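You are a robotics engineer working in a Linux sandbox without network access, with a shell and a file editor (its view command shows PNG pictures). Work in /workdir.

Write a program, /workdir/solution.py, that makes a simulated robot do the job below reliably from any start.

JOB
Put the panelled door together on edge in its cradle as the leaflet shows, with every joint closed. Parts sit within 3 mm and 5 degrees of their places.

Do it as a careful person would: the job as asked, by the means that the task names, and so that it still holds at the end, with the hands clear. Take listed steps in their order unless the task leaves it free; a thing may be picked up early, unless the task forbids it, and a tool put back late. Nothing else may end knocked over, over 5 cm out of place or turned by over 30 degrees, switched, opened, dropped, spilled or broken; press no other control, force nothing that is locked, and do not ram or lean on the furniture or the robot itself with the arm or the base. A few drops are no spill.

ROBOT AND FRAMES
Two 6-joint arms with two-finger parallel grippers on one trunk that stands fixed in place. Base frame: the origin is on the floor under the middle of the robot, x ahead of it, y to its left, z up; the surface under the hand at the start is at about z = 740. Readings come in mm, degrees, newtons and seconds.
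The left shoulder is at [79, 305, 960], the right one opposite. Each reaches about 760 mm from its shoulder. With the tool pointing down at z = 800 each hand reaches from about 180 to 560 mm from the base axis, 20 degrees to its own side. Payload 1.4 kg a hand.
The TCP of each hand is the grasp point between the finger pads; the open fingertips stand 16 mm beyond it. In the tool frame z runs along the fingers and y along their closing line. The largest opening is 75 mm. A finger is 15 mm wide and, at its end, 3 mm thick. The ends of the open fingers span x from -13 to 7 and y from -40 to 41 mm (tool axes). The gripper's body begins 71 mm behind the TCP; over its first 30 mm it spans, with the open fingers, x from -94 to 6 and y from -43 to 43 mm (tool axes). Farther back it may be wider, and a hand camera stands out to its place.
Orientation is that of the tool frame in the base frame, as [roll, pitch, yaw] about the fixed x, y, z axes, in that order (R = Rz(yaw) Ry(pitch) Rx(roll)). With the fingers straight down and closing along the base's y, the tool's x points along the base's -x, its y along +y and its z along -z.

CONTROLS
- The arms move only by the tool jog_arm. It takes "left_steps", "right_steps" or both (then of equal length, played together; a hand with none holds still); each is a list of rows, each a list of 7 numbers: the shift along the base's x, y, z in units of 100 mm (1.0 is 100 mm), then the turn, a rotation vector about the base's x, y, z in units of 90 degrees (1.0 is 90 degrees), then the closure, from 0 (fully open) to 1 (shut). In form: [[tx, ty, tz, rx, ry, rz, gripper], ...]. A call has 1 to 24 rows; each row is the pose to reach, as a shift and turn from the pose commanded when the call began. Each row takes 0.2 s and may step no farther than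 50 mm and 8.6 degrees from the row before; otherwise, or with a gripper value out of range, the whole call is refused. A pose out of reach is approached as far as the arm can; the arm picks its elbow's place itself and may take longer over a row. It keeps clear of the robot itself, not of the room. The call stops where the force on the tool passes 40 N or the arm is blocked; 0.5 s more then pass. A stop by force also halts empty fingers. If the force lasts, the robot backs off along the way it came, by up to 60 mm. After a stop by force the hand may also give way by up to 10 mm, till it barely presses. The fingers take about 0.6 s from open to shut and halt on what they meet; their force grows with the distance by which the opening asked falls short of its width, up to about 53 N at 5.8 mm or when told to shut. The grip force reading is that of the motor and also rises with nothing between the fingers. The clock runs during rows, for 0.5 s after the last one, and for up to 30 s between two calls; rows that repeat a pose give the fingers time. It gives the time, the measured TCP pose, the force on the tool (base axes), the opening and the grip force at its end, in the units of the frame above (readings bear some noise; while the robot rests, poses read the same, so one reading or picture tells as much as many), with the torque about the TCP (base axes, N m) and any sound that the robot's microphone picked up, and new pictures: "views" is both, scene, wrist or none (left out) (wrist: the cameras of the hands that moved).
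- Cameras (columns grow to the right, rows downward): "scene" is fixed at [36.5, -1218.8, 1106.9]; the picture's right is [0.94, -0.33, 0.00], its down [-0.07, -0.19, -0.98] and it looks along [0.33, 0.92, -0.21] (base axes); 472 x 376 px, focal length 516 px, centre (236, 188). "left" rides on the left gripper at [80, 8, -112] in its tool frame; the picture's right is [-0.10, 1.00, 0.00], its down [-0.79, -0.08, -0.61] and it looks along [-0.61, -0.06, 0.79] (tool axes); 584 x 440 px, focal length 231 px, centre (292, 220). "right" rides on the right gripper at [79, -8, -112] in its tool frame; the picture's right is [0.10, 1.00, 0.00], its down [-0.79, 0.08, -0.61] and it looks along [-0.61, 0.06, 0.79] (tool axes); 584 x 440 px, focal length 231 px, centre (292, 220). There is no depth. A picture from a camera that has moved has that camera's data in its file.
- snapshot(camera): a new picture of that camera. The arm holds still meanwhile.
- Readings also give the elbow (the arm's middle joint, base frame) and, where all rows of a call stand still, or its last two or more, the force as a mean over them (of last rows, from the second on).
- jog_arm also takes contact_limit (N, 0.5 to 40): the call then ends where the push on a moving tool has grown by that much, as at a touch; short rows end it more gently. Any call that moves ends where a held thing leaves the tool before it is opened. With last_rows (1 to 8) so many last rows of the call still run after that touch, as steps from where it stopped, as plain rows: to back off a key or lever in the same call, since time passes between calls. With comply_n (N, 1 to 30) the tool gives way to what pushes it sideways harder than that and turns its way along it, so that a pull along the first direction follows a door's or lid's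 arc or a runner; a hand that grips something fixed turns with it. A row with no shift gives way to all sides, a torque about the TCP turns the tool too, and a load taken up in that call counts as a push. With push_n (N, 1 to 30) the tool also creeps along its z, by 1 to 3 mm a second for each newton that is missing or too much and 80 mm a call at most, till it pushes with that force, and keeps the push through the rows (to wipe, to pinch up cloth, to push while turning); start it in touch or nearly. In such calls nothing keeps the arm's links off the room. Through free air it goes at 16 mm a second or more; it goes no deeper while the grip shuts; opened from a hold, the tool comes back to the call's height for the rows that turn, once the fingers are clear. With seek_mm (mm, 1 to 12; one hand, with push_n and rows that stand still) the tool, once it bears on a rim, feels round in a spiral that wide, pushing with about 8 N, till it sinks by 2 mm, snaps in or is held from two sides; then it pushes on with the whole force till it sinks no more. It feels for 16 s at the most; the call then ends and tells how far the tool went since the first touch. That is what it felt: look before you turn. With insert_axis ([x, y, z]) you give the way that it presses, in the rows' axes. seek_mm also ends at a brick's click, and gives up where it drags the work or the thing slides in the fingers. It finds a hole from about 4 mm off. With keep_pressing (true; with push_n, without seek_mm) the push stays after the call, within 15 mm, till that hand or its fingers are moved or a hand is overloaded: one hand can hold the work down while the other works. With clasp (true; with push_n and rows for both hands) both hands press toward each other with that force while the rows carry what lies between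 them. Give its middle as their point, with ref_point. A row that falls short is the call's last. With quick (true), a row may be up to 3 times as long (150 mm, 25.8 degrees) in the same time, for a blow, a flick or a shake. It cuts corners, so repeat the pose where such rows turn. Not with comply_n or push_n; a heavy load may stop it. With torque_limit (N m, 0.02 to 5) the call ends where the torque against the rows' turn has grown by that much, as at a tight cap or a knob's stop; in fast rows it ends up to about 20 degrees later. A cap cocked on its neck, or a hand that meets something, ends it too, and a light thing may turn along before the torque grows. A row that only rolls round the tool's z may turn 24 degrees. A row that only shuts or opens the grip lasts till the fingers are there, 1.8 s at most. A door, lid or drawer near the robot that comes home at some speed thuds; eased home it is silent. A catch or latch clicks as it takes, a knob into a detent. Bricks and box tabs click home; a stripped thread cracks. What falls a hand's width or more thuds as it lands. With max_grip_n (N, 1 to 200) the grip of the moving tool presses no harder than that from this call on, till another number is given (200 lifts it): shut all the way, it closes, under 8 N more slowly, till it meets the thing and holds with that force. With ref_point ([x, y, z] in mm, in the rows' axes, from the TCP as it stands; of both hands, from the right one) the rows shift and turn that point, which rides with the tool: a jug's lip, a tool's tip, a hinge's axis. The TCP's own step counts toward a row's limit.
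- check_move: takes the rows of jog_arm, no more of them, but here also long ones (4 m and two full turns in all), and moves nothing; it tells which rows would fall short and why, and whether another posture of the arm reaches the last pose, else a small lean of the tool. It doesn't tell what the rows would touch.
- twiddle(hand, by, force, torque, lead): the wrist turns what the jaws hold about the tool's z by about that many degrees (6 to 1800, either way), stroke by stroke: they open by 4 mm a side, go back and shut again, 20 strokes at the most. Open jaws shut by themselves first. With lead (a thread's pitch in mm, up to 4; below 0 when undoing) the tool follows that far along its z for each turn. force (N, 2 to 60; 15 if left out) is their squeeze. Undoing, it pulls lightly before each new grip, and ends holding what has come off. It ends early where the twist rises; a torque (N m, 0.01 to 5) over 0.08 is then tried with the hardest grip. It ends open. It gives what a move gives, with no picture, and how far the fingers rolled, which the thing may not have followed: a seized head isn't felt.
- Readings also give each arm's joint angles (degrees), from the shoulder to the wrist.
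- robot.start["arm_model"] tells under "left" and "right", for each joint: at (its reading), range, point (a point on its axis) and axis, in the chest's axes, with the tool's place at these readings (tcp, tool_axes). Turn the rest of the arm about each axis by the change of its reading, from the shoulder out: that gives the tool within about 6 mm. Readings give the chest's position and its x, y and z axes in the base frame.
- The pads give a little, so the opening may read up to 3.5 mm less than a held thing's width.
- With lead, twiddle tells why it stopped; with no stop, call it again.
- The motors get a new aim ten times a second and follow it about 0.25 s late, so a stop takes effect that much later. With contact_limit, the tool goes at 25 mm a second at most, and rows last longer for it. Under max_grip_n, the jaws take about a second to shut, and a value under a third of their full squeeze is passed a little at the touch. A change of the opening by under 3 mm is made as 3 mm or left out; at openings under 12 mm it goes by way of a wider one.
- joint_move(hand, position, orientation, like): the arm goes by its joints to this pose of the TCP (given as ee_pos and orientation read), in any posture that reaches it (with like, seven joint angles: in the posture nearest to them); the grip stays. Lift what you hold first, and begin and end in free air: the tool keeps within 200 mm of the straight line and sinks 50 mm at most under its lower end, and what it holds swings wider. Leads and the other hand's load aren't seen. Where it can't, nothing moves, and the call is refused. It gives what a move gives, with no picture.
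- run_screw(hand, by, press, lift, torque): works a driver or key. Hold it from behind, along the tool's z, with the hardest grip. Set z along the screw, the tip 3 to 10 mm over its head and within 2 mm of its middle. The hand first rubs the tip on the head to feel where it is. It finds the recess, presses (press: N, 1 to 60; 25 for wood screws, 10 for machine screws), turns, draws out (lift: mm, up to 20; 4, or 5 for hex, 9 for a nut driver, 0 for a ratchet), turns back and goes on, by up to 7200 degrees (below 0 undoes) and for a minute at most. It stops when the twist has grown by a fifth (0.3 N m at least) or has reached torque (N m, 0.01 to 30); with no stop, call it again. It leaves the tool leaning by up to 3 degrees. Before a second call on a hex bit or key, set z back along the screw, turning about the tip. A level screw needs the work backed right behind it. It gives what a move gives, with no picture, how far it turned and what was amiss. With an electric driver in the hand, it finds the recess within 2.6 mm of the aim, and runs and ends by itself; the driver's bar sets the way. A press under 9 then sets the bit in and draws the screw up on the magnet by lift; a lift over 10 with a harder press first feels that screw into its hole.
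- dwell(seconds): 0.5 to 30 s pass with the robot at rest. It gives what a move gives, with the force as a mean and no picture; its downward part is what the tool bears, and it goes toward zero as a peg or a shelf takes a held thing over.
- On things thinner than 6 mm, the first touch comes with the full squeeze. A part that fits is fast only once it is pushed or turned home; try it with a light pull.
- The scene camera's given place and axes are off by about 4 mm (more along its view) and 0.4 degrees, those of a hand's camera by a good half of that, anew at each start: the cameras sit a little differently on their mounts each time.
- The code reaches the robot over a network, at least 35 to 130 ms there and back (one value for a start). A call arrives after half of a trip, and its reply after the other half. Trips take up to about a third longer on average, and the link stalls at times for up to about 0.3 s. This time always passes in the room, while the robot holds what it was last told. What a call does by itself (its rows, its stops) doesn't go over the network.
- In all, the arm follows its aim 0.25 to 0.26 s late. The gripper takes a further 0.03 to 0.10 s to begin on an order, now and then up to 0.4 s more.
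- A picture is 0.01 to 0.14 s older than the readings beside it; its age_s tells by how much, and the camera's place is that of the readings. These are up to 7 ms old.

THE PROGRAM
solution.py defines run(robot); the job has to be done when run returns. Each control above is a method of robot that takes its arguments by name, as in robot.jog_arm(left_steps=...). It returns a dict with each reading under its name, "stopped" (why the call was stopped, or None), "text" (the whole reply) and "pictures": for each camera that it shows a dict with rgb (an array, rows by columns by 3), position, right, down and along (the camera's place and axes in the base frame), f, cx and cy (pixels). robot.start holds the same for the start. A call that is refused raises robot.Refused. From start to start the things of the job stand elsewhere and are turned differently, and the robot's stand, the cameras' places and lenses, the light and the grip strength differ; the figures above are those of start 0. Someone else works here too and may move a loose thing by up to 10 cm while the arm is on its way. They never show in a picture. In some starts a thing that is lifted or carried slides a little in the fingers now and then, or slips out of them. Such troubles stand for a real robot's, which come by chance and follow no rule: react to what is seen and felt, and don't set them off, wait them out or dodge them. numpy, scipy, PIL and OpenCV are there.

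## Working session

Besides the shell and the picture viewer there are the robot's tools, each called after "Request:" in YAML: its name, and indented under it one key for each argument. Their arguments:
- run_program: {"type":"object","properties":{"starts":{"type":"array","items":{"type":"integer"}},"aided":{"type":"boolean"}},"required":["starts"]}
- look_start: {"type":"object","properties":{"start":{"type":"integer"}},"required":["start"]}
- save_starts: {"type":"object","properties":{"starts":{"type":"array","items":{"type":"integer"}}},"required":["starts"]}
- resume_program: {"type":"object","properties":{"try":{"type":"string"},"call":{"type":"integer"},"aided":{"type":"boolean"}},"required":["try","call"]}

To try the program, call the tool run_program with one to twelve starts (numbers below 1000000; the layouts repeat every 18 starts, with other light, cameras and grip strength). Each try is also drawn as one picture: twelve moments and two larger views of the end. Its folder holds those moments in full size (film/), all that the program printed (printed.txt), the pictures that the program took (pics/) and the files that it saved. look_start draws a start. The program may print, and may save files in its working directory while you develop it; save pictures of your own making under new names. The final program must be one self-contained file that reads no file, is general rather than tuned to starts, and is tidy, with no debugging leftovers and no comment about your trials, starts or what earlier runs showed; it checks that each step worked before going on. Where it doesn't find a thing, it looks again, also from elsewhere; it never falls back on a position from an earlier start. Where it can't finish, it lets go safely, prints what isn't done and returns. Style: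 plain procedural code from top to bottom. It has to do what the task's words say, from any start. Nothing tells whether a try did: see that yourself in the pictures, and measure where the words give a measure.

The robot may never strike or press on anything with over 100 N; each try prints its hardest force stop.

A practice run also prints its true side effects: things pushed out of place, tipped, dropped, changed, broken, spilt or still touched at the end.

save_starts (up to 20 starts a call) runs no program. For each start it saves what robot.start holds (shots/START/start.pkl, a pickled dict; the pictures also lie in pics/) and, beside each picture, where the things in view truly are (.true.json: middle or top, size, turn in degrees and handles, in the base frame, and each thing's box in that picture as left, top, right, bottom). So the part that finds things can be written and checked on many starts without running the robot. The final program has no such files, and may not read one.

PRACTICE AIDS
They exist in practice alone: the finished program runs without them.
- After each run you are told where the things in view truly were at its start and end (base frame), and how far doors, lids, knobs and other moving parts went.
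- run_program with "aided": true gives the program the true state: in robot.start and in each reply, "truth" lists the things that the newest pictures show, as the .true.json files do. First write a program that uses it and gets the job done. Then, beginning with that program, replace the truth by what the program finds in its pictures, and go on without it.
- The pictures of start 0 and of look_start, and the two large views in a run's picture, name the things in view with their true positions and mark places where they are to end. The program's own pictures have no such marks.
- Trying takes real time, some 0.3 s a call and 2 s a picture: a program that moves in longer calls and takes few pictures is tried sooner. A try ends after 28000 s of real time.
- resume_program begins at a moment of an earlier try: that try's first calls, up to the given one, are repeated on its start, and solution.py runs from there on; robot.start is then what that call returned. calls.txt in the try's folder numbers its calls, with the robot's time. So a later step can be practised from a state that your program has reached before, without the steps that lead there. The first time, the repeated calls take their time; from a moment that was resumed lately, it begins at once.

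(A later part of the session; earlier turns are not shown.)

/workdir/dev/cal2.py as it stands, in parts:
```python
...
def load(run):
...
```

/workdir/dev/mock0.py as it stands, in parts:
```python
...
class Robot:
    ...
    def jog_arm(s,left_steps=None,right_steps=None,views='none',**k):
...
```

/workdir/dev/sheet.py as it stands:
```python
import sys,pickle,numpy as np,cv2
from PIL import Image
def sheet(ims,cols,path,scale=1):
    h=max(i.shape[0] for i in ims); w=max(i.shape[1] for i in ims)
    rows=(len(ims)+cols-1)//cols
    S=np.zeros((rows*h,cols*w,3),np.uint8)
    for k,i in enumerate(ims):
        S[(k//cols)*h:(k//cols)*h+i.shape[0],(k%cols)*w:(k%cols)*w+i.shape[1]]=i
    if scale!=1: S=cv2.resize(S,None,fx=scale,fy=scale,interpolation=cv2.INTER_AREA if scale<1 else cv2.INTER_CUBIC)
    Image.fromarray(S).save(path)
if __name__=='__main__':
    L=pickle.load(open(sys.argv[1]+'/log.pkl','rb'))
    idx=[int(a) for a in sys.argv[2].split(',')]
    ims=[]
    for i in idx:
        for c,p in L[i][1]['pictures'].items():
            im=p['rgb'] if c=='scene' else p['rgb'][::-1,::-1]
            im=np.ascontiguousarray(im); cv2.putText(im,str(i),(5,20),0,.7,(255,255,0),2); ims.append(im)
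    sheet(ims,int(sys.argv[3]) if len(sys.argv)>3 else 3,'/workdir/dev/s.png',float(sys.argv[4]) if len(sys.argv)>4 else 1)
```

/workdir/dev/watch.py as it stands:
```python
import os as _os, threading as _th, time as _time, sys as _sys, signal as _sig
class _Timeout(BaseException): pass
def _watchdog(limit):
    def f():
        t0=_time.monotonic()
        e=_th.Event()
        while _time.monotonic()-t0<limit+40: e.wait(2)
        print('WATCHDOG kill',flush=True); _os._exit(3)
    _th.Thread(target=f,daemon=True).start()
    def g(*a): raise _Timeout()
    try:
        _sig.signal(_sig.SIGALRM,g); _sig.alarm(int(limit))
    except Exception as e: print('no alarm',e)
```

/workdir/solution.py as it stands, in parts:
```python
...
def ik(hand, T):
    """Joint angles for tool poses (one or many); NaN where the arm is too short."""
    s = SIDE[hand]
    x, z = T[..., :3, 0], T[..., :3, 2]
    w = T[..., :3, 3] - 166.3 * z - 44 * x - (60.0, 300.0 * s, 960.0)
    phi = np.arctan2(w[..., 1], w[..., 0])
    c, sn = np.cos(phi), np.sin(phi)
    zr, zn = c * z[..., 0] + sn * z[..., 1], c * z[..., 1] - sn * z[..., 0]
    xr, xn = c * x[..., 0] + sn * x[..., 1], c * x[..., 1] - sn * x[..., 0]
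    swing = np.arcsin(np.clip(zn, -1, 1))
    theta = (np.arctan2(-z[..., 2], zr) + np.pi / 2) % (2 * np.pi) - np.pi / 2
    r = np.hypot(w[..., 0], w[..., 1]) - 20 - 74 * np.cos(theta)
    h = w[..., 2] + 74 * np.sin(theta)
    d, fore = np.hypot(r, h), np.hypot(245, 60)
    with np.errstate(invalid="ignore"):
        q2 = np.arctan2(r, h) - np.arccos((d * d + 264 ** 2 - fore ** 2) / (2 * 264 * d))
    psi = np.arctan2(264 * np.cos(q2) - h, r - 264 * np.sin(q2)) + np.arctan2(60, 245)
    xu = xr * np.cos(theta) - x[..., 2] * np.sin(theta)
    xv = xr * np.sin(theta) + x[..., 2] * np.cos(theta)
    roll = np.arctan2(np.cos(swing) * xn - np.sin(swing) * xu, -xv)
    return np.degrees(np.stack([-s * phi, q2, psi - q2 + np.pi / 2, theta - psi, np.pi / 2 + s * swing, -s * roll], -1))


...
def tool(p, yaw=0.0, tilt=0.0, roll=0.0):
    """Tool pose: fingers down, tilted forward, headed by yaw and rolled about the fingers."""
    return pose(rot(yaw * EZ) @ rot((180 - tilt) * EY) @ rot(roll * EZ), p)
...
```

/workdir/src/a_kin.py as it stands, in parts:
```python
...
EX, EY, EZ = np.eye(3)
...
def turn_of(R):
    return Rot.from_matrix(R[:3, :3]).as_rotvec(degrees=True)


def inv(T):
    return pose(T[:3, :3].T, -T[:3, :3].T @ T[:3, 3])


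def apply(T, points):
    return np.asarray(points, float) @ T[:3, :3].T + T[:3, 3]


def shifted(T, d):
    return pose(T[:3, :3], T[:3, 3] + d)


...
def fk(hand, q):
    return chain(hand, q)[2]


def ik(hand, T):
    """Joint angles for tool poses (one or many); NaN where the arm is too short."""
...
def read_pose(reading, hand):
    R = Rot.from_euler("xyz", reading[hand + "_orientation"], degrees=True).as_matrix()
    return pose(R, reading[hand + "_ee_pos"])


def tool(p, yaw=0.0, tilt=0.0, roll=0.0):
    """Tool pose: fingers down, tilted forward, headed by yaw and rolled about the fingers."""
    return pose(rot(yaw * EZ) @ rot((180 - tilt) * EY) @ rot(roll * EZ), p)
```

```bash
cd /workdir; cat > dev/lay.py <<'E'
import json,glob
CR=[(480,-15),(370,85),(465,75),(480,-10),(405,165),(470,155),(480,115),(515,185),(520,180),(400,-25),(470,15),(510,-40),(480,-35),(370,-29),(460,80),(410,115),(430,120),(375,100)]
def things(s):
    o={}
    for f in sorted(glob.glob(f'/workdir/shots/{s}/pics/000_*.true.json')):
        for a in json.load(open(f))['things']: o[(a['name'],*a['centre'])]=a
    return list(o.values())
if __name__=='__main__':
  for s in range(18):
    t=things(s)
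    print(s,CR[s],' '.join(f"{a['name'].split()[-1][:3]}{'B' if a['tilt']==180 else ''}({a['centre'][0]:.0f},{a['centre'][1]:.0f},{a['yaw']:.0f})" for a in t if  a['name'] in('panel holder','walnut panel') or 'leaflet' in a['name']))
E
python3 dev/lay.py; ls shots/4/pics; cat dev/stand.py
```

```text
0 (480, -15) pan(544,-334,-123) pan(588,-363,-123) hol(566,-348,-123)
1 (370, 85) pan(447,-241,-67) pan(495,-221,-67) hol(471,-231,-67)
2 (465, 75) pan(539,-269,-107) pan(589,-284,-107) hol(564,-277,-107)
3 (480, -10) pan(633,-328,-122) pan(677,-356,-122) hol(655,-342,-122)
4 (405, 165) pan(516,-107,-118) pan(561,-132,-118)
5 (470, 155) pan(556,-97,-98) pan(607,-104,-98)
6 (480, 115) pan(558,-101,-94) pan(610,-105,-94)
7 (515, 185) pan(614,-130,-63) pan(661,-107,-63)
8 (520, 180) pan(593,-165,-116) pan(640,-187,-116)
9 (400, -25) pan(513,-285,-94) pan(565,-288,-94) hol(539,-287,-94)
10 (470, 15) pan(560,-247,-84) pan(611,-241,-84) hol(585,-244,-84)
11 (510, -40) pan(606,-362,-84) pan(658,-357,-84) hol(632,-360,-84)
12 (480, -35) pan(621,-274,-53) pan(663,-243,-53)
13 (370, -29) pan(425,-317,-76) pan(476,-305,-76) hol(450,-311,-76) lea(667,31,-94)
14 (460, 80) pan(646,-178,-87) pan(697,-175,-87) hol(672,-176,-87)
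15 (410, 115) pan(511,-98,-94) pan(563,-102,-94) hol(537,-100,-94) lea(732,147,-90)
16 (430, 120) pan(530,-147,-74) pan(580,-133,-74) hol(555,-140,-74)
17 (375, 100) pan(532,-141,-88) pan(584,-139,-88) lea(680,230,-96)
000_left.json
000_left.png
000_left.true.json
000_right.json
000_right.png
000_right.true.json
000_scene.json
000_scene.png
000_scene.true.json
exec(open('dev/cal1.py').read().split("if __name__")[0])
ims=[]
def draw(im,v,C,box,T=np.eye(4),col=(0,255,255),s=1.2):
    for a,b,_ in solid([box])['lines']:
        P=apply(inv(C)@T,a+np.linspace(0,1,30)[:,None]*(b-a));P=P[P[:,2]>50]
        if len(P)>1: cv2.polylines(im,[np.round((project(v,P)+.5)*s).astype('i4')],False,col,1)
LEAF={13:(667,31,-94),15:(732,147,-90),17:(680,230,-96)}
for s in(1,4,8,13,15,17):
    p=pickle.load(open(f'shots/{s}/start.pkl','rb'))['pictures']['scene'];v=make_view(p);C=camera_pose(p)
    im=cv2.resize((255*(p['rgb']/255.)**.7).astype('u1'),None,fx=1.2,fy=1.2)
    draw(im,v,C,(-150,150,-420,420,840,890))
    if s in LEAF:
        T=pose(rot((LEAF[s][2]+90)*EZ),(*LEAF[s][:2],740));draw(im,v,C,(-96,96,-210,210,0,265),T,(255,0,255))
        draw(im,v,C,(-1,1,-210,210,0,305),T@pose(rot(30*EY),(-95,0,0)),(255,0,0))
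    ims.append(im)
sheet(ims,3,'dev/s.png')
```

```bash
cd /workdir; cat > dev/ex4.py <<'E'
import pickle
def run(robot):
    _watchdog(400)
    out=open('out.txt','w');np.set_printoptions(precision=2,suppress=True,linewidth=200)
    P=lambda *a:print(*a,file=out,flush=True)
    h='left';r=robot.start;LOG=[]
    D=np.array([.35,1.0,.8,.8,.7,.75])
    q=lambda r:ik(h,read_pose(r,h))
    S={'qc':q(r)}
    def rows(Q,hold=2,**k):
        A=fk(h,S['qc']);R=[[*((B[:3,3]-A[:3,3])/100),*(turn_of(B@inv(A))/90),1] for B in [fk(h,q) for q in Q]]
        r=robot.jog_arm(left_steps=R+[R[-1]]*hold,**k);S['qc']=Q[-1];r['qc']=Q[-1];LOG.append(r)
        if r['stopped']: P('stopped',r['stopped'])
        return r
    def line(q1,n,**k): return rows([S['qc']+(q1-S['qc'])*s for s in np.linspace(0,1,n+1)[1:]],**k)
    q1=ik(h,tool((380,120,900),0,40));line(q1,18)
    for name,back,n in(('fast',1.5,1),('mid',1.5,4),('slow',1.0,10),('long',3,5)):
        s=np.array([1,1,-1,1,-1,1]);E=[]
        for k in range(6):
            a=q1-s*(D+back);b=q1+s*D;c=q1+s*(D-back)
            r=rows([a,a,a]+[c+(b-c)*t for t in np.linspace(0,1,n+1)],hold=2)
            E.append(q(r)-q1)
        E=np.array(E);P(name,E.mean(0),'std',E.std(0))
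    for name,back,n in(('fast+release',1.5,1),('mid+release',1.5,4)):
        E=[]
        for k in range(6):
            a=q1-s*(D+back);b=q1+s*D;c=q1+s*(D-back)
            r=rows([a,a,a]+[c+(b-c)*t for t in np.linspace(0,1,n+1)]+[b,b,q1],hold=2)
            E.append(q(r)-q1)
        E=np.array(E);P(name,E.mean(0),'std',E.std(0))
    # stiffness
    for tilt in(0,45):
        T=tool((330,120,790),-20,tilt);r=line(ik(h,T),12)
        r=line(ik(h,shifted(T,-40*EZ)),8)
        for dz in (50,60,70,80,90,80,70,60,50):
            r=line(ik(h,shifted(T,-dz*EZ)),2,hold=4)
            P(tilt,dz,r[h+'_ee_pos'],r[h+'_orientation'],S['qc']-q(r),r[h+'_mean force'],r[h+'_torque'])
            if r['stopped']: break
        line(ik(h,shifted(T,30*EZ)),8)
    pickle.dump(LOG,open('log.pkl','wb'))
E
cat src/a_kin.py dev/watch.py dev/ex4.py > solution.py; sed -i "s/r\[h+'_mean force'\]/r.get(h+'_mean force')/" solution.py; timeout 100 python3 dev/mock0.py 0
```

```text
calls 61 pics 0
```

Request:
run_program:
  starts: [0]

```text
start 0: the program ran to its end; ended at 139 s after 53 calls; force stops 1, the hardest at 51 N; side effects: none; picture: runs/007_start0/film.png
truly, at the start (base frame, mm): ash stile middle [597.0, 9.0, 758.0], turned -73.0 degrees; ash stile middle [494.0, 339.0, 758.0], turned 25.0 degrees; ash rail middle [347.0, -213.0, 750.0], turned -106.0 degrees; ash rail middle [339.0, -420.0, 750.0], turned -97.0 degrees; ash muntin middle [338.0, -339.0, 750.0], turned -79.0 degrees; walnut panel middle [544.0, -334.0, 823.0], turned -123.0 degrees; walnut panel middle [588.0, -363.0, 823.0], turned -123.0 degrees; model drawer middle [326.0, 595.0, 760.0], turned -87.0 degrees; model drawer middle [439.0, 595.0, 760.0], turned -90.0 degrees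; model drawer middle [552.0, 595.0, 760.0], turned -93.0 degrees; striped model door middle [331.0, 725.0, 793.0], turned -90.0 degrees; striped model door middle [369.0, 725.0, 793.0], turned -90.0 degrees; panel holder middle [566.0, -348.0, 752.0], turned -123.0 degrees; narrow model backboard middle [411.0, 725.0, 793.0], turned -90.0 degrees; narrow model backboard middle [449.0, 725.0, 793.0], turned -90.0 degrees; back holder middle [430.0, 725.0, 753.0], turned -90.0 degrees
truly, at the end (base frame, mm): ash stile middle [597.0, 9.0, 758.0], turned -73.0 degrees; ash stile middle [494.0, 339.0, 758.0], turned 25.0 degrees; ash rail middle [347.0, -213.0, 750.0], turned -106.0 degrees; ash rail middle [339.0, -420.0, 750.0], turned -97.0 degrees; ash muntin middle [338.0, -339.0, 750.0], turned -79.0 degrees; walnut panel middle [544.0, -334.0, 823.0], turned -123.0 degrees; walnut panel middle [588.0, -363.0, 823.0], turned -123.0 degrees; panel holder middle [566.0, -348.0, 752.0], turned -123.0 degrees
```

```bash
cd /workdir; cat runs/007_start0/out.txt; python3 - <<'E'
import pickle
L=pickle.load(open('runs/007_start0/log.pkl','rb'))
for r in L:
    if r['stopped']: print(r['text'])
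E
```

```text
fast [ 0.05  0.17  0.44 -0.17  0.08  0.17] std [0.15 0.13 0.12 0.16 0.15 0.17]
mid [ 0.03  0.19  0.39 -0.23 -0.01 -0.01] std [0.02 0.13 0.14 0.11 0.11 0.06]
slow [ 0.11  0.17  0.39 -0.15  0.09  0.25] std [0.1  0.14 0.18 0.18 0.14 0.17]
long [0.1  0.17 0.16 0.11 0.08 0.33] std [0.13 0.03 0.08 0.2  0.08 0.09]
fast+release [-0.1   0.1   0.36 -0.1   0.17 -0.06] std [0.07 0.25 0.23 0.17 0.07 0.08]
mid+release [-0.04 -0.02  0.49 -0.16  0.17 -0.02] std [0.17 0.08 0.12 0.16 0.06 0.17]
0 50 [334.8, 116.5, 755.0] [179.5, 1.2, 160.3] [-0.36  2.19  0.81 -1.94 -0.75 -0.66] [-0.8, -0.11, 7.71] [0.06, -0.02, 0.06]
0 60 [334.5, 116.7, 754.2] [179.5, 1.2, 160.3] [-0.36  3.71  0.81 -3.46 -0.75 -0.66] [-2.58, 1.27, 13.58] [0.02, -0.1, 0.05]
0 70 [334.7, 116.6, 753.2] [179.5, 0.8, 160.2] [-0.33  4.85  1.38 -5.56 -0.66 -0.53] [-3.7, 1.89, 20.32] [0.02, -0.16, 0.1]
0 80 [334.7, 116.2, 752.4] [179.5, 0.5, 160.2] [-0.35  6.14  1.75 -7.51 -0.6  -0.55] [-3.34, 1.97, 26.09] [0.07, -0.08, 0.12]
0 90 [334.8, 116.3, 751.2] [179.6, -0.3, 160.2] [ -0.21   7.06   2.55 -10.    -0.33  -0.41] [-3.18, 1.78, 31.48] [0.09, -0.12, 0.09]
0 80 [335.1, 116.2, 752.5] [179.7, -0.3, 160.2] [-0.16  5.51  2.78 -8.65 -0.23 -0.36] [0.61, -0.44, 26.58] [0.14, -0.01, 0.06]
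0 70 [335.2, 116.4, 753.2] [179.7, -0.2, 160.2] [-0.13  4.03  2.71 -7.   -0.25 -0.33] [1.63, -1.57, 20.55] [0.12, 0.03, 0.06]
0 60 [335.2, 116.8, 754.3] [179.8, 0.2, 160.2] [-0.08  2.92  2.12 -4.88 -0.24 -0.28] [2.96, -2.1, 15.35] [0.08, 0.04, 0.01]
0 50 [335.1, 116.6, 755.1] [179.9, 0.4, 160.2] [-0.09  1.62  1.74 -2.99 -0.18 -0.29] [3.44, -2.54, 10.2] [0.08, -0.01, 0.04]
stopped stopped in row 3 (left hand): the force on the tool passed its limit at 51 N (the readings are from after the stop); the commanded pose is now the measured one
45 50 [331.7, 118.6, 765.4] [179.3, 47.6, 159.2] [-0.69  7.06 -1.65 -2.94 -1.19  0.64] None [0.22, 0.35, 0.01]
t: 136.2
left_ee_pos: [331.7, 118.6, 765.4]
left_orientation: [179.3, 47.6, 159.2]
left_force: [-17.2, 6.2, 28.5]
left_torque: [0.22, 0.35, 0.01]
left_width: 0.0
left_finger_force: 0.0
left_joint angles: [39.3, 21.8, 0.0, 156.7, -44.5, 104.2, 12.7]
left_elbow: [151.0, 224.9, 1204.9]
right_ee_pos: [291.8, -265.6, 1026.1]
right_orientation: [179.5, 0.2, -179.7]
right_force: [0.2, -0.2, 0.1]
right_torque: [-0.01, -0.04, -0.02]
right_width: 75.0
right_finger_force: 0.1
right_joint angles: [6.9, 1.8, 0.0, 92.3, 85.7, 89.5, 6.5]
right_elbow: [88.1, -297.0, 1224.2]
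left joints allow a turn about the tool's z of: [100.0, -110.0]
chest position: [-0.5, -0.0, 959.9]
chest axes: [[1.0, 0.0001, 0.0007], [-0.0001, 1.0, 0.0], [-0.0007, 0.0, 1.0]]
stops so far: 1, the hardest at 51 N
stopped in row 3 (left hand): the force on the tool passed its limit at 51 N (the readings are from after the stop); the commanded pose is now the measured one
```

```bash
cd /workdir; python3 - <<'E'
import pickle
exec(open('src/a_kin.py').read())
np.set_printoptions(precision=2,suppress=True,linewidth=200)
L=pickle.load(open('runs/007_start0/log.pkl','rb'))
for r in L[-5:]:
    T=read_pose(r,'left');q=ik('left',T)
    print(r['t'],r['left_ee_pos'],r['left_orientation'],r['qc']-q,r.get('left_mean force'),r['left_force'],r['left_torque'],apply(T,(88,8,-123)))
E
ls runs/007_start0/film
```

```text
129.3 [324.8, 123.5, 810.2] [179.5, -1.3, 160.1] [-0.05 -1.15 -1.04  0.82 -0.21 -0.15] [-0.47, 0.23, -2.32] [0.4, -0.2, -3.3] [-0.03, -0.04, 0.01] [247.06 159.01 935.23]
132.7 [328.5, 119.9, 784.7] [-179.9, 43.5, 159.7] [ 0.22 -1.13  0.78 -1.04  0.79  0.07] [3.28, -1.55, -2.47] [3.1, -1.2, -1.6] [0.01, 0.12, -0.01] [192.08 179.12 813.34]
135.2 [331.4, 118.9, 765.1] [179.9, 46.7, 160.0] [-0.4   4.09 -0.92 -1.56 -0.77  0.09] [-14.51, 7.45, 30.29] [-15.0, 8.2, 31.3] [0.25, 0.38, -0.02] [193.22 177.48 785.42]
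136.2 [331.7, 118.6, 765.4] [179.3, 47.6, 159.2] [-0.69  7.06 -1.65 -2.94 -1.19  0.64] None [-17.2, 6.2, 28.5] [0.22, 0.35, 0.01] [193.56 178.02 783.41]
138.7 [327.7, 122.9, 838.4] [178.7, 46.4, 158.8] [-0.51  5.45 -0.27 -3.96 -1.1   0.75] [-0.73, 0.18, -3.53] [-1.2, -0.3, -3.9] [0.0, -0.08, -0.02] [189.86 181.95 859.6 ]
00_0s.png
01_12s.png
02_24s.png
03_35s.png
04_50s.png
05_62s.png
06_78s.png
07_89s.png
08_102s.png
09_114s.png
10_129s.png
11_139s.png
```

View /workdir/runs/007_start0/film.png

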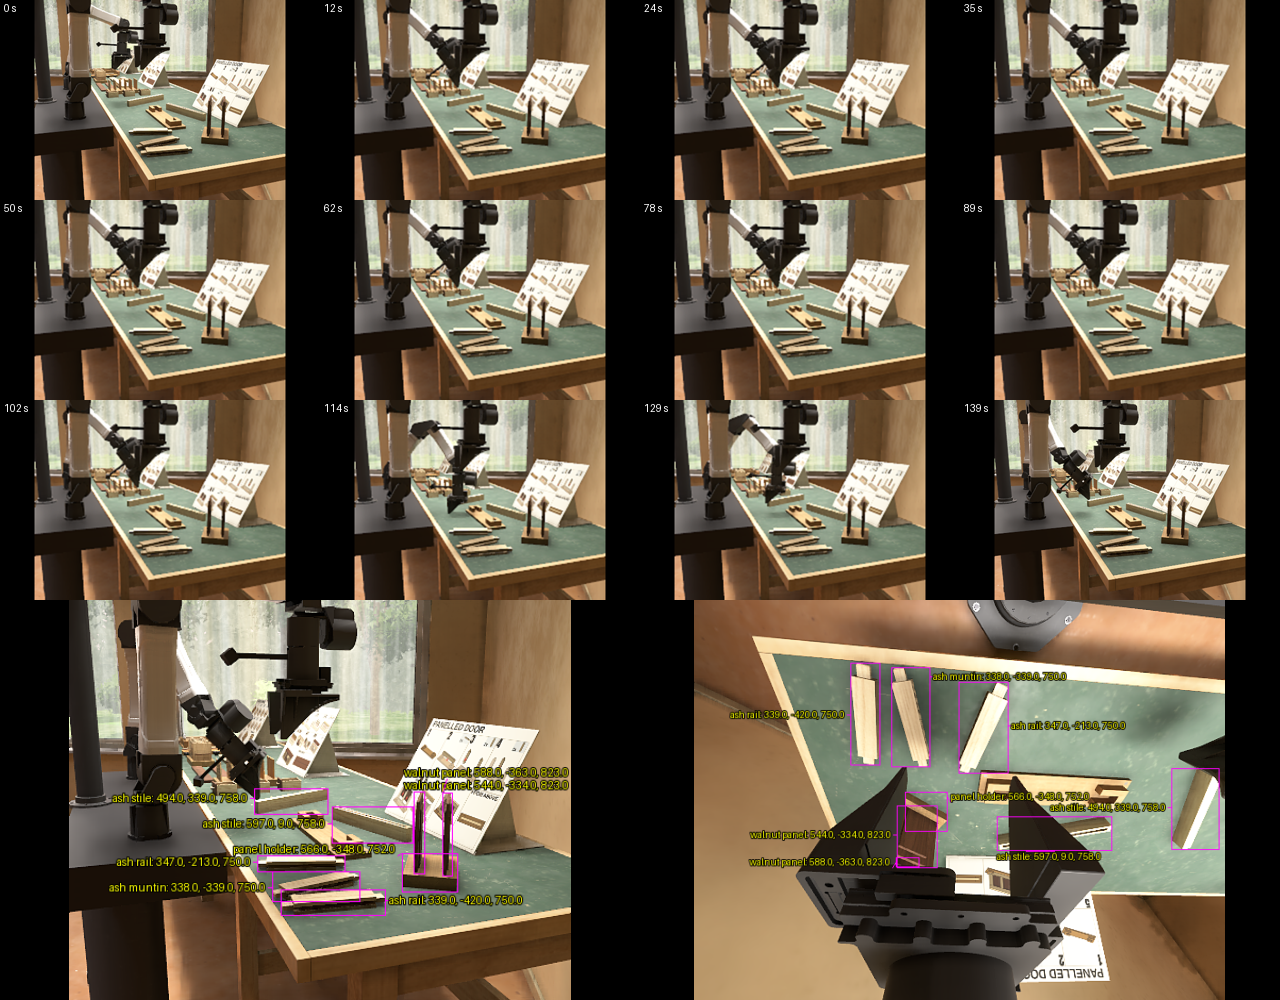

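```bash
cd /workdir
python3 - <<'E'
import sys;sys.path.insert(0,'dev')
from lay import *
for s in range(18):
    t=things(s)
    print(s,' '.join(f"{'B' if a['tilt']==180 else 'A'}({a['centre'][0]:.0f},{a['centre'][1]:.0f},{a['yaw']:.0f})" for a in t if 'stile' in a['name']),'|',' '.join(f"{a['name'][-8:]}({a['centre'][0]:.0f},{a['centre'][1]:.0f})" for a in t if not a['name'].startswith(('ash','walnut','panel','striped','narrow'))))
E
python3 - <<'E'
import sys,pickle,numpy as np;sys.path.insert(0,'/workdir/dev')
from sheet import sheet
ims=[np.ascontiguousarray(pickle.load(open(f'/workdir/shots/{s}/start.pkl','rb'))['pictures']['left']['rgb'][::-1,::-1]) for s in (3,5,6,7,8,11,13,16,17)]
sheet(ims,3,'/workdir/dev/s.png',.9)
E
```

```text
0 A(597,9,-73) B(494,339,25) | l drawer(326,595) l drawer(439,595) l drawer(552,595) k holder(430,725)
1 A(258,57,-84) B(418,417,17) | l drawer(339,695) l drawer(226,695) l drawer(452,695)
2 A(341,245,-127) B(406,425,3) | 
3 A(549,30,-91) B(560,311,-13) | l drawer(326,595) l drawer(439,595) l drawer(552,595) k holder(430,725)
4 A(388,395,-7) B(391,483,8) | 
5 A(615,158,104) B(523,385,-5) | 
6 A(596,226,116) B(488,479,-11) | l drawer(326,745) l drawer(439,745)
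7 A(457,434,-175) B(495,536,-12) | 
8 A(388,136,104) B(541,555,0) | 
9 A(432,204,169) B(373,329,-7) | 
10 A(332,76,92) B(415,348,9) | 
11 A(391,85,-122) B(497,291,-6) | l drawer(376,595) l drawer(489,595) l drawer(602,595) k holder(480,725)
12 A(417,230,23) B(485,373,9) | 
13 A(306,219,-165) B(354,339,-3) | leaflet(667,31)
14 A(345,138,-68) B(400,386,1) | l drawer(326,695) l drawer(439,695) l drawer(552,695)
15 A(464,332,150) B(445,487,-7) | leaflet(732,147)
16 A(307,257,89) B(433,462,-10) | 
17 A(324,594,-154) B(334,349,21) | leaflet(680,230)
```

View /workdir/dev/s.png

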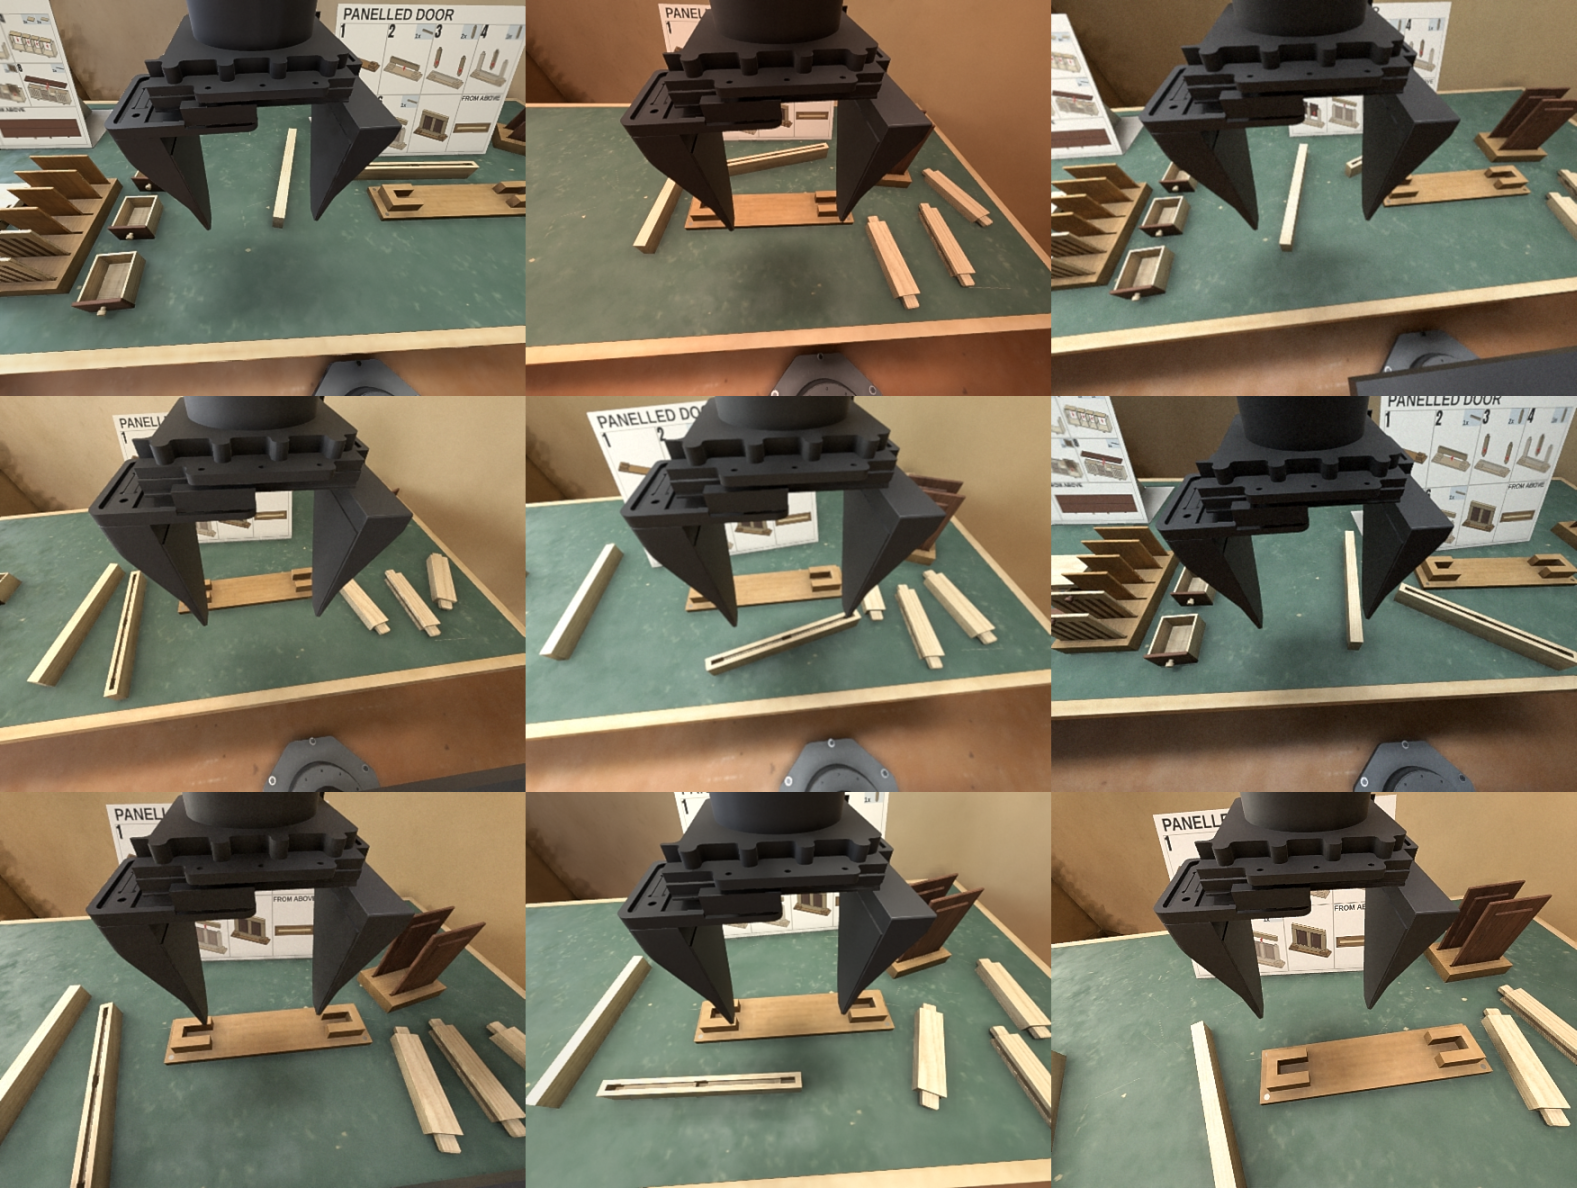

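```bash
cd /workdir; df -h . /tmp | cat; ls runs/003_start0/pics | head -12; cat runs/003_start0/pics/003_right.json; python3 - <<'E'
import sys,pickle,numpy as np,cv2;sys.path.insert(0,'/workdir/dev')
from sheet import sheet
L=pickle.load(open('runs/003_start0/log.pkl','rb'))
ims=[np.ascontiguousarray((255*(list(L[i][1]['pictures'].values())[0]['rgb'][::-1,::-1]/255.)**.65).astype('u1')) for i in (4,5,7,10,17,18)]
sheet(ims,3,'/workdir/dev/s.png',1.1)
E
```

```text
Filesystem      Size  Used Avail Use% Mounted on
/dev/vda        252G  2.7G   79G   4% /
/dev/vda        252G  2.7G   79G   4% /
000_left.json
000_left.png
000_right.json
000_right.png
000_scene.json
000_scene.png
001_right.json
001_right.png
002_right.json
002_right.png
003_right.json
003_right.png
{"position": [247.0, -224.1, 913.6], "right": [-0.1113, 0.9938, 0.0114], "down": [0.7815, 0.0804, 0.6187], "along": [0.6139, 0.0778, -0.7856], "f": 231.0, "cx": 292.0, "cy": 220.0, "age_s": 0.11}
```

View /workdir/dev/s.png

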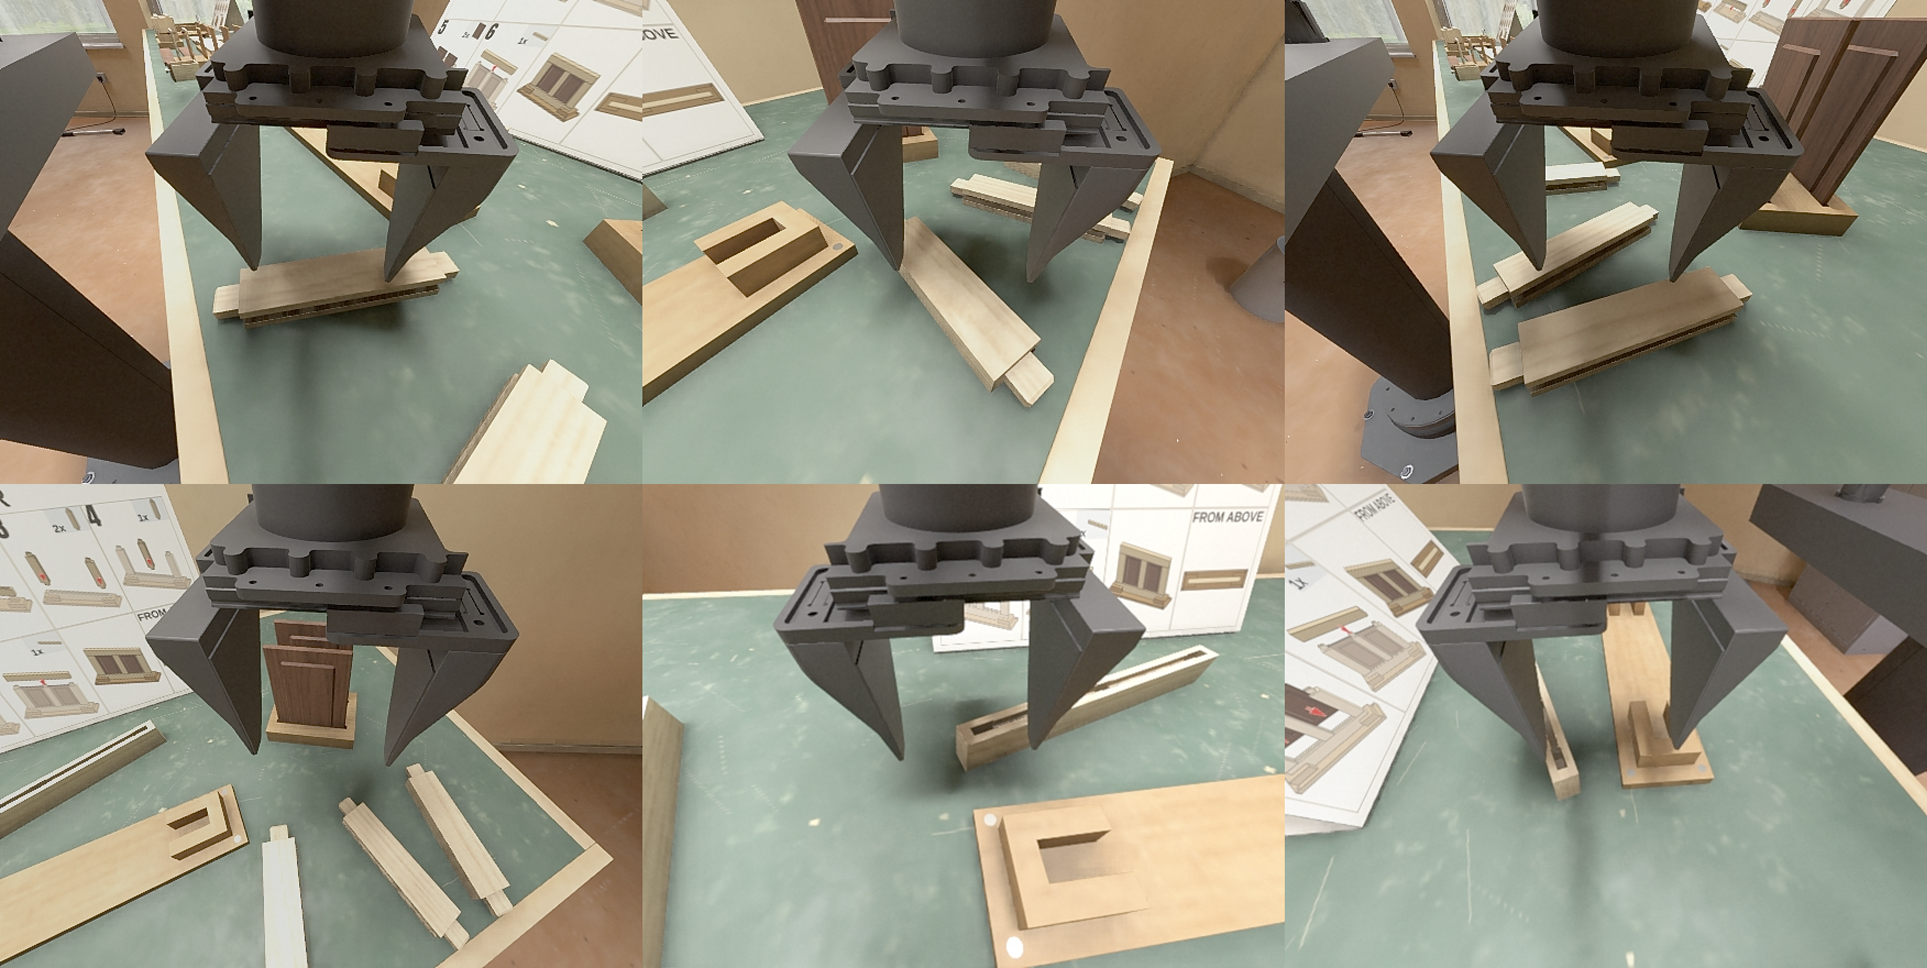

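```bash
cd /workdir; mkdir -p old; cp src/*.py old/; cat > src/a_kin.py <<'E'
"""Puts the panelled door together in its cradle.

The hand cameras are fitted to box models of the parts. A Kalman filter turns these fits into the poses of the parts
and the errors of both arms. Grasps and paths are planned on that estimate, and the joints are mated by touch.
Lengths are in mm, angles in degrees, forces in N. A part's x is its thickness, its y runs along the door, its z up.
"""
from types import SimpleNamespace

import cv2
import numpy as np
from scipy.spatial.transform import Rotation as Rot

HANDS = ("left", "right")
OTHER = {"left": "right", "right": "left"}
SIDE = {"left": 1.0, "right": -1.0}
Q_LOW = np.array([-148.0, -88.0, 18.0, -88.0, 2.0, -118.0])
Q_HIGH = np.array([173.0, 118.0, 175.0, 88.0, 178.0, 118.0])
EX, EY, EZ = np.eye(3)


# ---------------------------------------------------------------- poses and arm kinematics

def pose(R=None, p=(0.0, 0.0, 0.0)):
    R = np.eye(3) if R is None else R
    T = np.zeros(np.broadcast_shapes(R.shape[:-2], np.shape(p)[:-1]) + (4, 4))
    T[..., :3, :3], T[..., :3, 3], T[..., 3, 3] = R, p, 1.0
    return T


def rot(vector):
    return cv2.Rodrigues(np.radians(np.asarray(vector, float)))[0]


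def twist(e):
    return pose(rot(e[3:]), e[:3])


def turn_of(T):
    return Rot.from_matrix(T[..., :3, :3]).as_rotvec(degrees=True)


def inv(T):
    R = np.swapaxes(T[..., :3, :3], -1, -2)
    return pose(R, -(R @ T[..., :3, 3:])[..., 0])


def apply(T, points):
    points = np.asarray(points, float)
    origin = T[..., None, :3, 3] if points.ndim > 1 else T[..., :3, 3]
    if points.ndim == 1:
        return T[..., :3, :3] @ points + origin
    return points @ np.swapaxes(T[..., :3, :3], -1, -2) + origin


def shifted(T, d):
    return pose(T[..., :3, :3], T[..., :3, 3] + d)


def turned(T, vector, point):
    """The pose T turned about a point of the base frame."""
    R = rot(vector)
    return pose(R, point - R @ point) @ T


def between(A, B, s):
    return pose(rot(s * turn_of(B @ inv(A))) @ A[:3, :3], (1 - s) * A[:3, 3] + s * B[:3, 3])


def adjoint(T):
    """Maps a small motion in the frame T to the same motion about the base frame's origin."""
    R = T[:3, :3]
    return np.block([[R, np.radians(np.cross(T[:3, 3], R.T)).T], [np.zeros((3, 3)), R]])


def chain(hand, q):
    """Points and axes of the six joints, and the tool's pose, for one posture or many."""
    s = SIDE[hand]
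    q1, q2, q3, q4, q5, q6 = np.moveaxis(np.radians(q)[..., None], -2, 0)
    phi, psi, theta, swing, roll = -s * q1, q2 + q3 - np.pi / 2, q2 + q3 + q4 - np.pi / 2, s * (q5 - np.pi / 2), -s * q6
    out, n = np.cos(phi) * EX + np.sin(phi) * EY, np.cos(phi) * EY - np.sin(phi) * EX
    base = (60.0, 300.0 * s, 960.0) + 0 * out
    shoulder = base + 20 * out
    elbow = shoulder + 264 * (np.sin(q2) * out + np.cos(q2) * EZ)
    fore = elbow + (245 * np.cos(psi) + 60 * np.sin(psi)) * out + (60 * np.cos(psi) - 245 * np.sin(psi)) * EZ
    u, v = np.cos(theta) * out - np.sin(theta) * EZ, np.sin(theta) * out + np.cos(theta) * EZ
    wrist = fore + 74 * u
    z, y0 = np.cos(swing) * u + np.sin(swing) * n, np.cos(swing) * n - np.sin(swing) * u
    x, y = np.sin(roll) * y0 - np.cos(roll) * v, np.cos(roll) * y0 + np.sin(roll) * v
    return (np.stack([base, shoulder, elbow, fore, wrist, wrist], -2),
            np.stack([0 * n - s * EZ, n, n, n, s * v, -s * z], -2),
            pose(np.stack([x, y, z], -1), wrist + 166.3 * z + 44 * x))


def fk(hand, q):
    return chain(hand, q)[2]


def ik(hand, T):
    """Joint angles for tool poses (one or many); NaN where the arm is too short."""
    s = SIDE[hand]
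    x, z = T[..., :3, 0], T[..., :3, 2]
    w = T[..., :3, 3] - 166.3 * z - 44 * x - (60.0, 300.0 * s, 960.0)
    phi = np.arctan2(w[..., 1], w[..., 0])
    c, sn = np.cos(phi), np.sin(phi)
    zr, zn = c * z[..., 0] + sn * z[..., 1], c * z[..., 1] - sn * z[..., 0]
    xr, xn = c * x[..., 0] + sn * x[..., 1], c * x[..., 1] - sn * x[..., 0]
    theta = (np.arctan2(-z[..., 2], zr) + np.pi / 2) % (2 * np.pi) - np.pi / 2
    r = np.hypot(w[..., 0], w[..., 1]) - 20 - 74 * np.cos(theta)
    h = w[..., 2] + 74 * np.sin(theta)
    d, fore = np.hypot(r, h), np.hypot(245, 60)
    with np.errstate(invalid="ignore"):
        swing = np.arcsin(np.clip(zn, -1, 1))
        q2 = np.arctan2(r, h) - np.arccos((d * d + 264 ** 2 - fore ** 2) / (2 * 264 * d))
    psi = np.arctan2(264 * np.cos(q2) - h, r - 264 * np.sin(q2)) + np.arctan2(60, 245)
    xu = xr * np.cos(theta) - x[..., 2] * np.sin(theta)
    xv = xr * np.sin(theta) + x[..., 2] * np.cos(theta)
    roll = np.arctan2(np.cos(swing) * xn - np.sin(swing) * xu, -xv)
    return np.degrees(np.stack([-s * phi, q2, psi - q2 + np.pi / 2, theta - psi, np.pi / 2 + s * swing, -s * roll], -1))


def leeway(q):
    """Degrees left to the nearest joint limit; negative for postures that the arm can't take."""
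    return np.nan_to_num(np.minimum(q - Q_LOW, Q_HIGH - q), nan=-99.0).min(-1)


def jacobian(hand, q, point):
    """Shift of a point that rides on the tool, and the turn, per degree of each joint."""
    points, axes, _ = chain(hand, q)
    return np.vstack([np.radians(np.cross(axes, point - points)).T, axes.T])


def gravity(hand, q):
    """Torque (N m) that the arm's weight puts on each joint."""
    points, axes, T = chain(hand, q)
    middles = [(points[..., k, :] + points[..., min(k + 1, 5), :]) / 2 for k in range(1, 5)] + [apply(T, (-35, 0, -90))]
    torque = 0.0
    for k, (mass, middle) in enumerate(zip((1.47, 0.98, 0.47, 0.4, 0.8), middles)):
        lever = middle[..., None, :] - points
        torque += 0.00981 * mass * (lever[..., 0] * axes[..., 1] - lever[..., 1] * axes[..., 0]) * (np.arange(6) < k + 2)
    return torque


def read_pose(reading, hand):
    R = Rot.from_euler("xyz", reading[hand + "_orientation"], degrees=True).as_matrix()
    return pose(R, reading[hand + "_ee_pos"])


def tool(p, yaw=0.0, tilt=0.0, roll=0.0):
    """Tool pose: fingers down, tilted forward, headed by yaw and rolled about the fingers."""
    return pose(rot(yaw * EZ) @ rot((180 - tilt) * EY) @ rot(roll * EZ), p)
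E
python3 - <<'E'
exec(open('/workdir/old/a_kin.py').read());ofk=fk;oj=jacobian;och=chain
def grav(h,q):
    P,A,T=och(h,q)
    ms=[(1.47,(P[1]+P[2])/2,1),(.98,(P[2]+P[3])/2,2),(.47,(P[3]+P[4])/2,3),(.4,P[4],4),(.8,T[:3,:3]@(-35,0,-90)+T[:3,3],5)]
    return np.array([sum(np.cross(c-P[j],(0,0,-9.81*m))@A[j]/1000 for m,c,k in ms if k>=j) for j in range(6)])
q=np.array([[10,30,80,20,70,30.],[-30,10,100,-20,120,-60]])
a=[och('right',x)[2] for x in q];g=[grav('right',x) for x in q]
exec(open('/workdir/src/a_kin.py').read())
print(abs(fk('right',q)-a).max(),abs(gravity('right',q)-g).max(),ik('right',fk('right',q)),gravity('right',q[0]),leeway(q))
T=a[0];e=np.array([.01,.02,-.01,.003,.002,-.004]);print((twist(adjoint(T)@e)@T-T@twist(e)).round(5))
E
```

```text
5.684341886080802e-14 1.7763568394002505e-15 [[ 10.  30.  80.  20.  70.  30.]
 [-30.  10. 100. -20. 120. -60.]] [ 0.         10.87699041  6.49368621  1.18048087  0.15297617 -0.04050143] [62. 58.]
[[ 0. -0.  0. -0.]
 [ 0.  0.  0.  0.]
 [-0.  0. -0. -0.]
 [ 0.  0.  0.  0.]]
```

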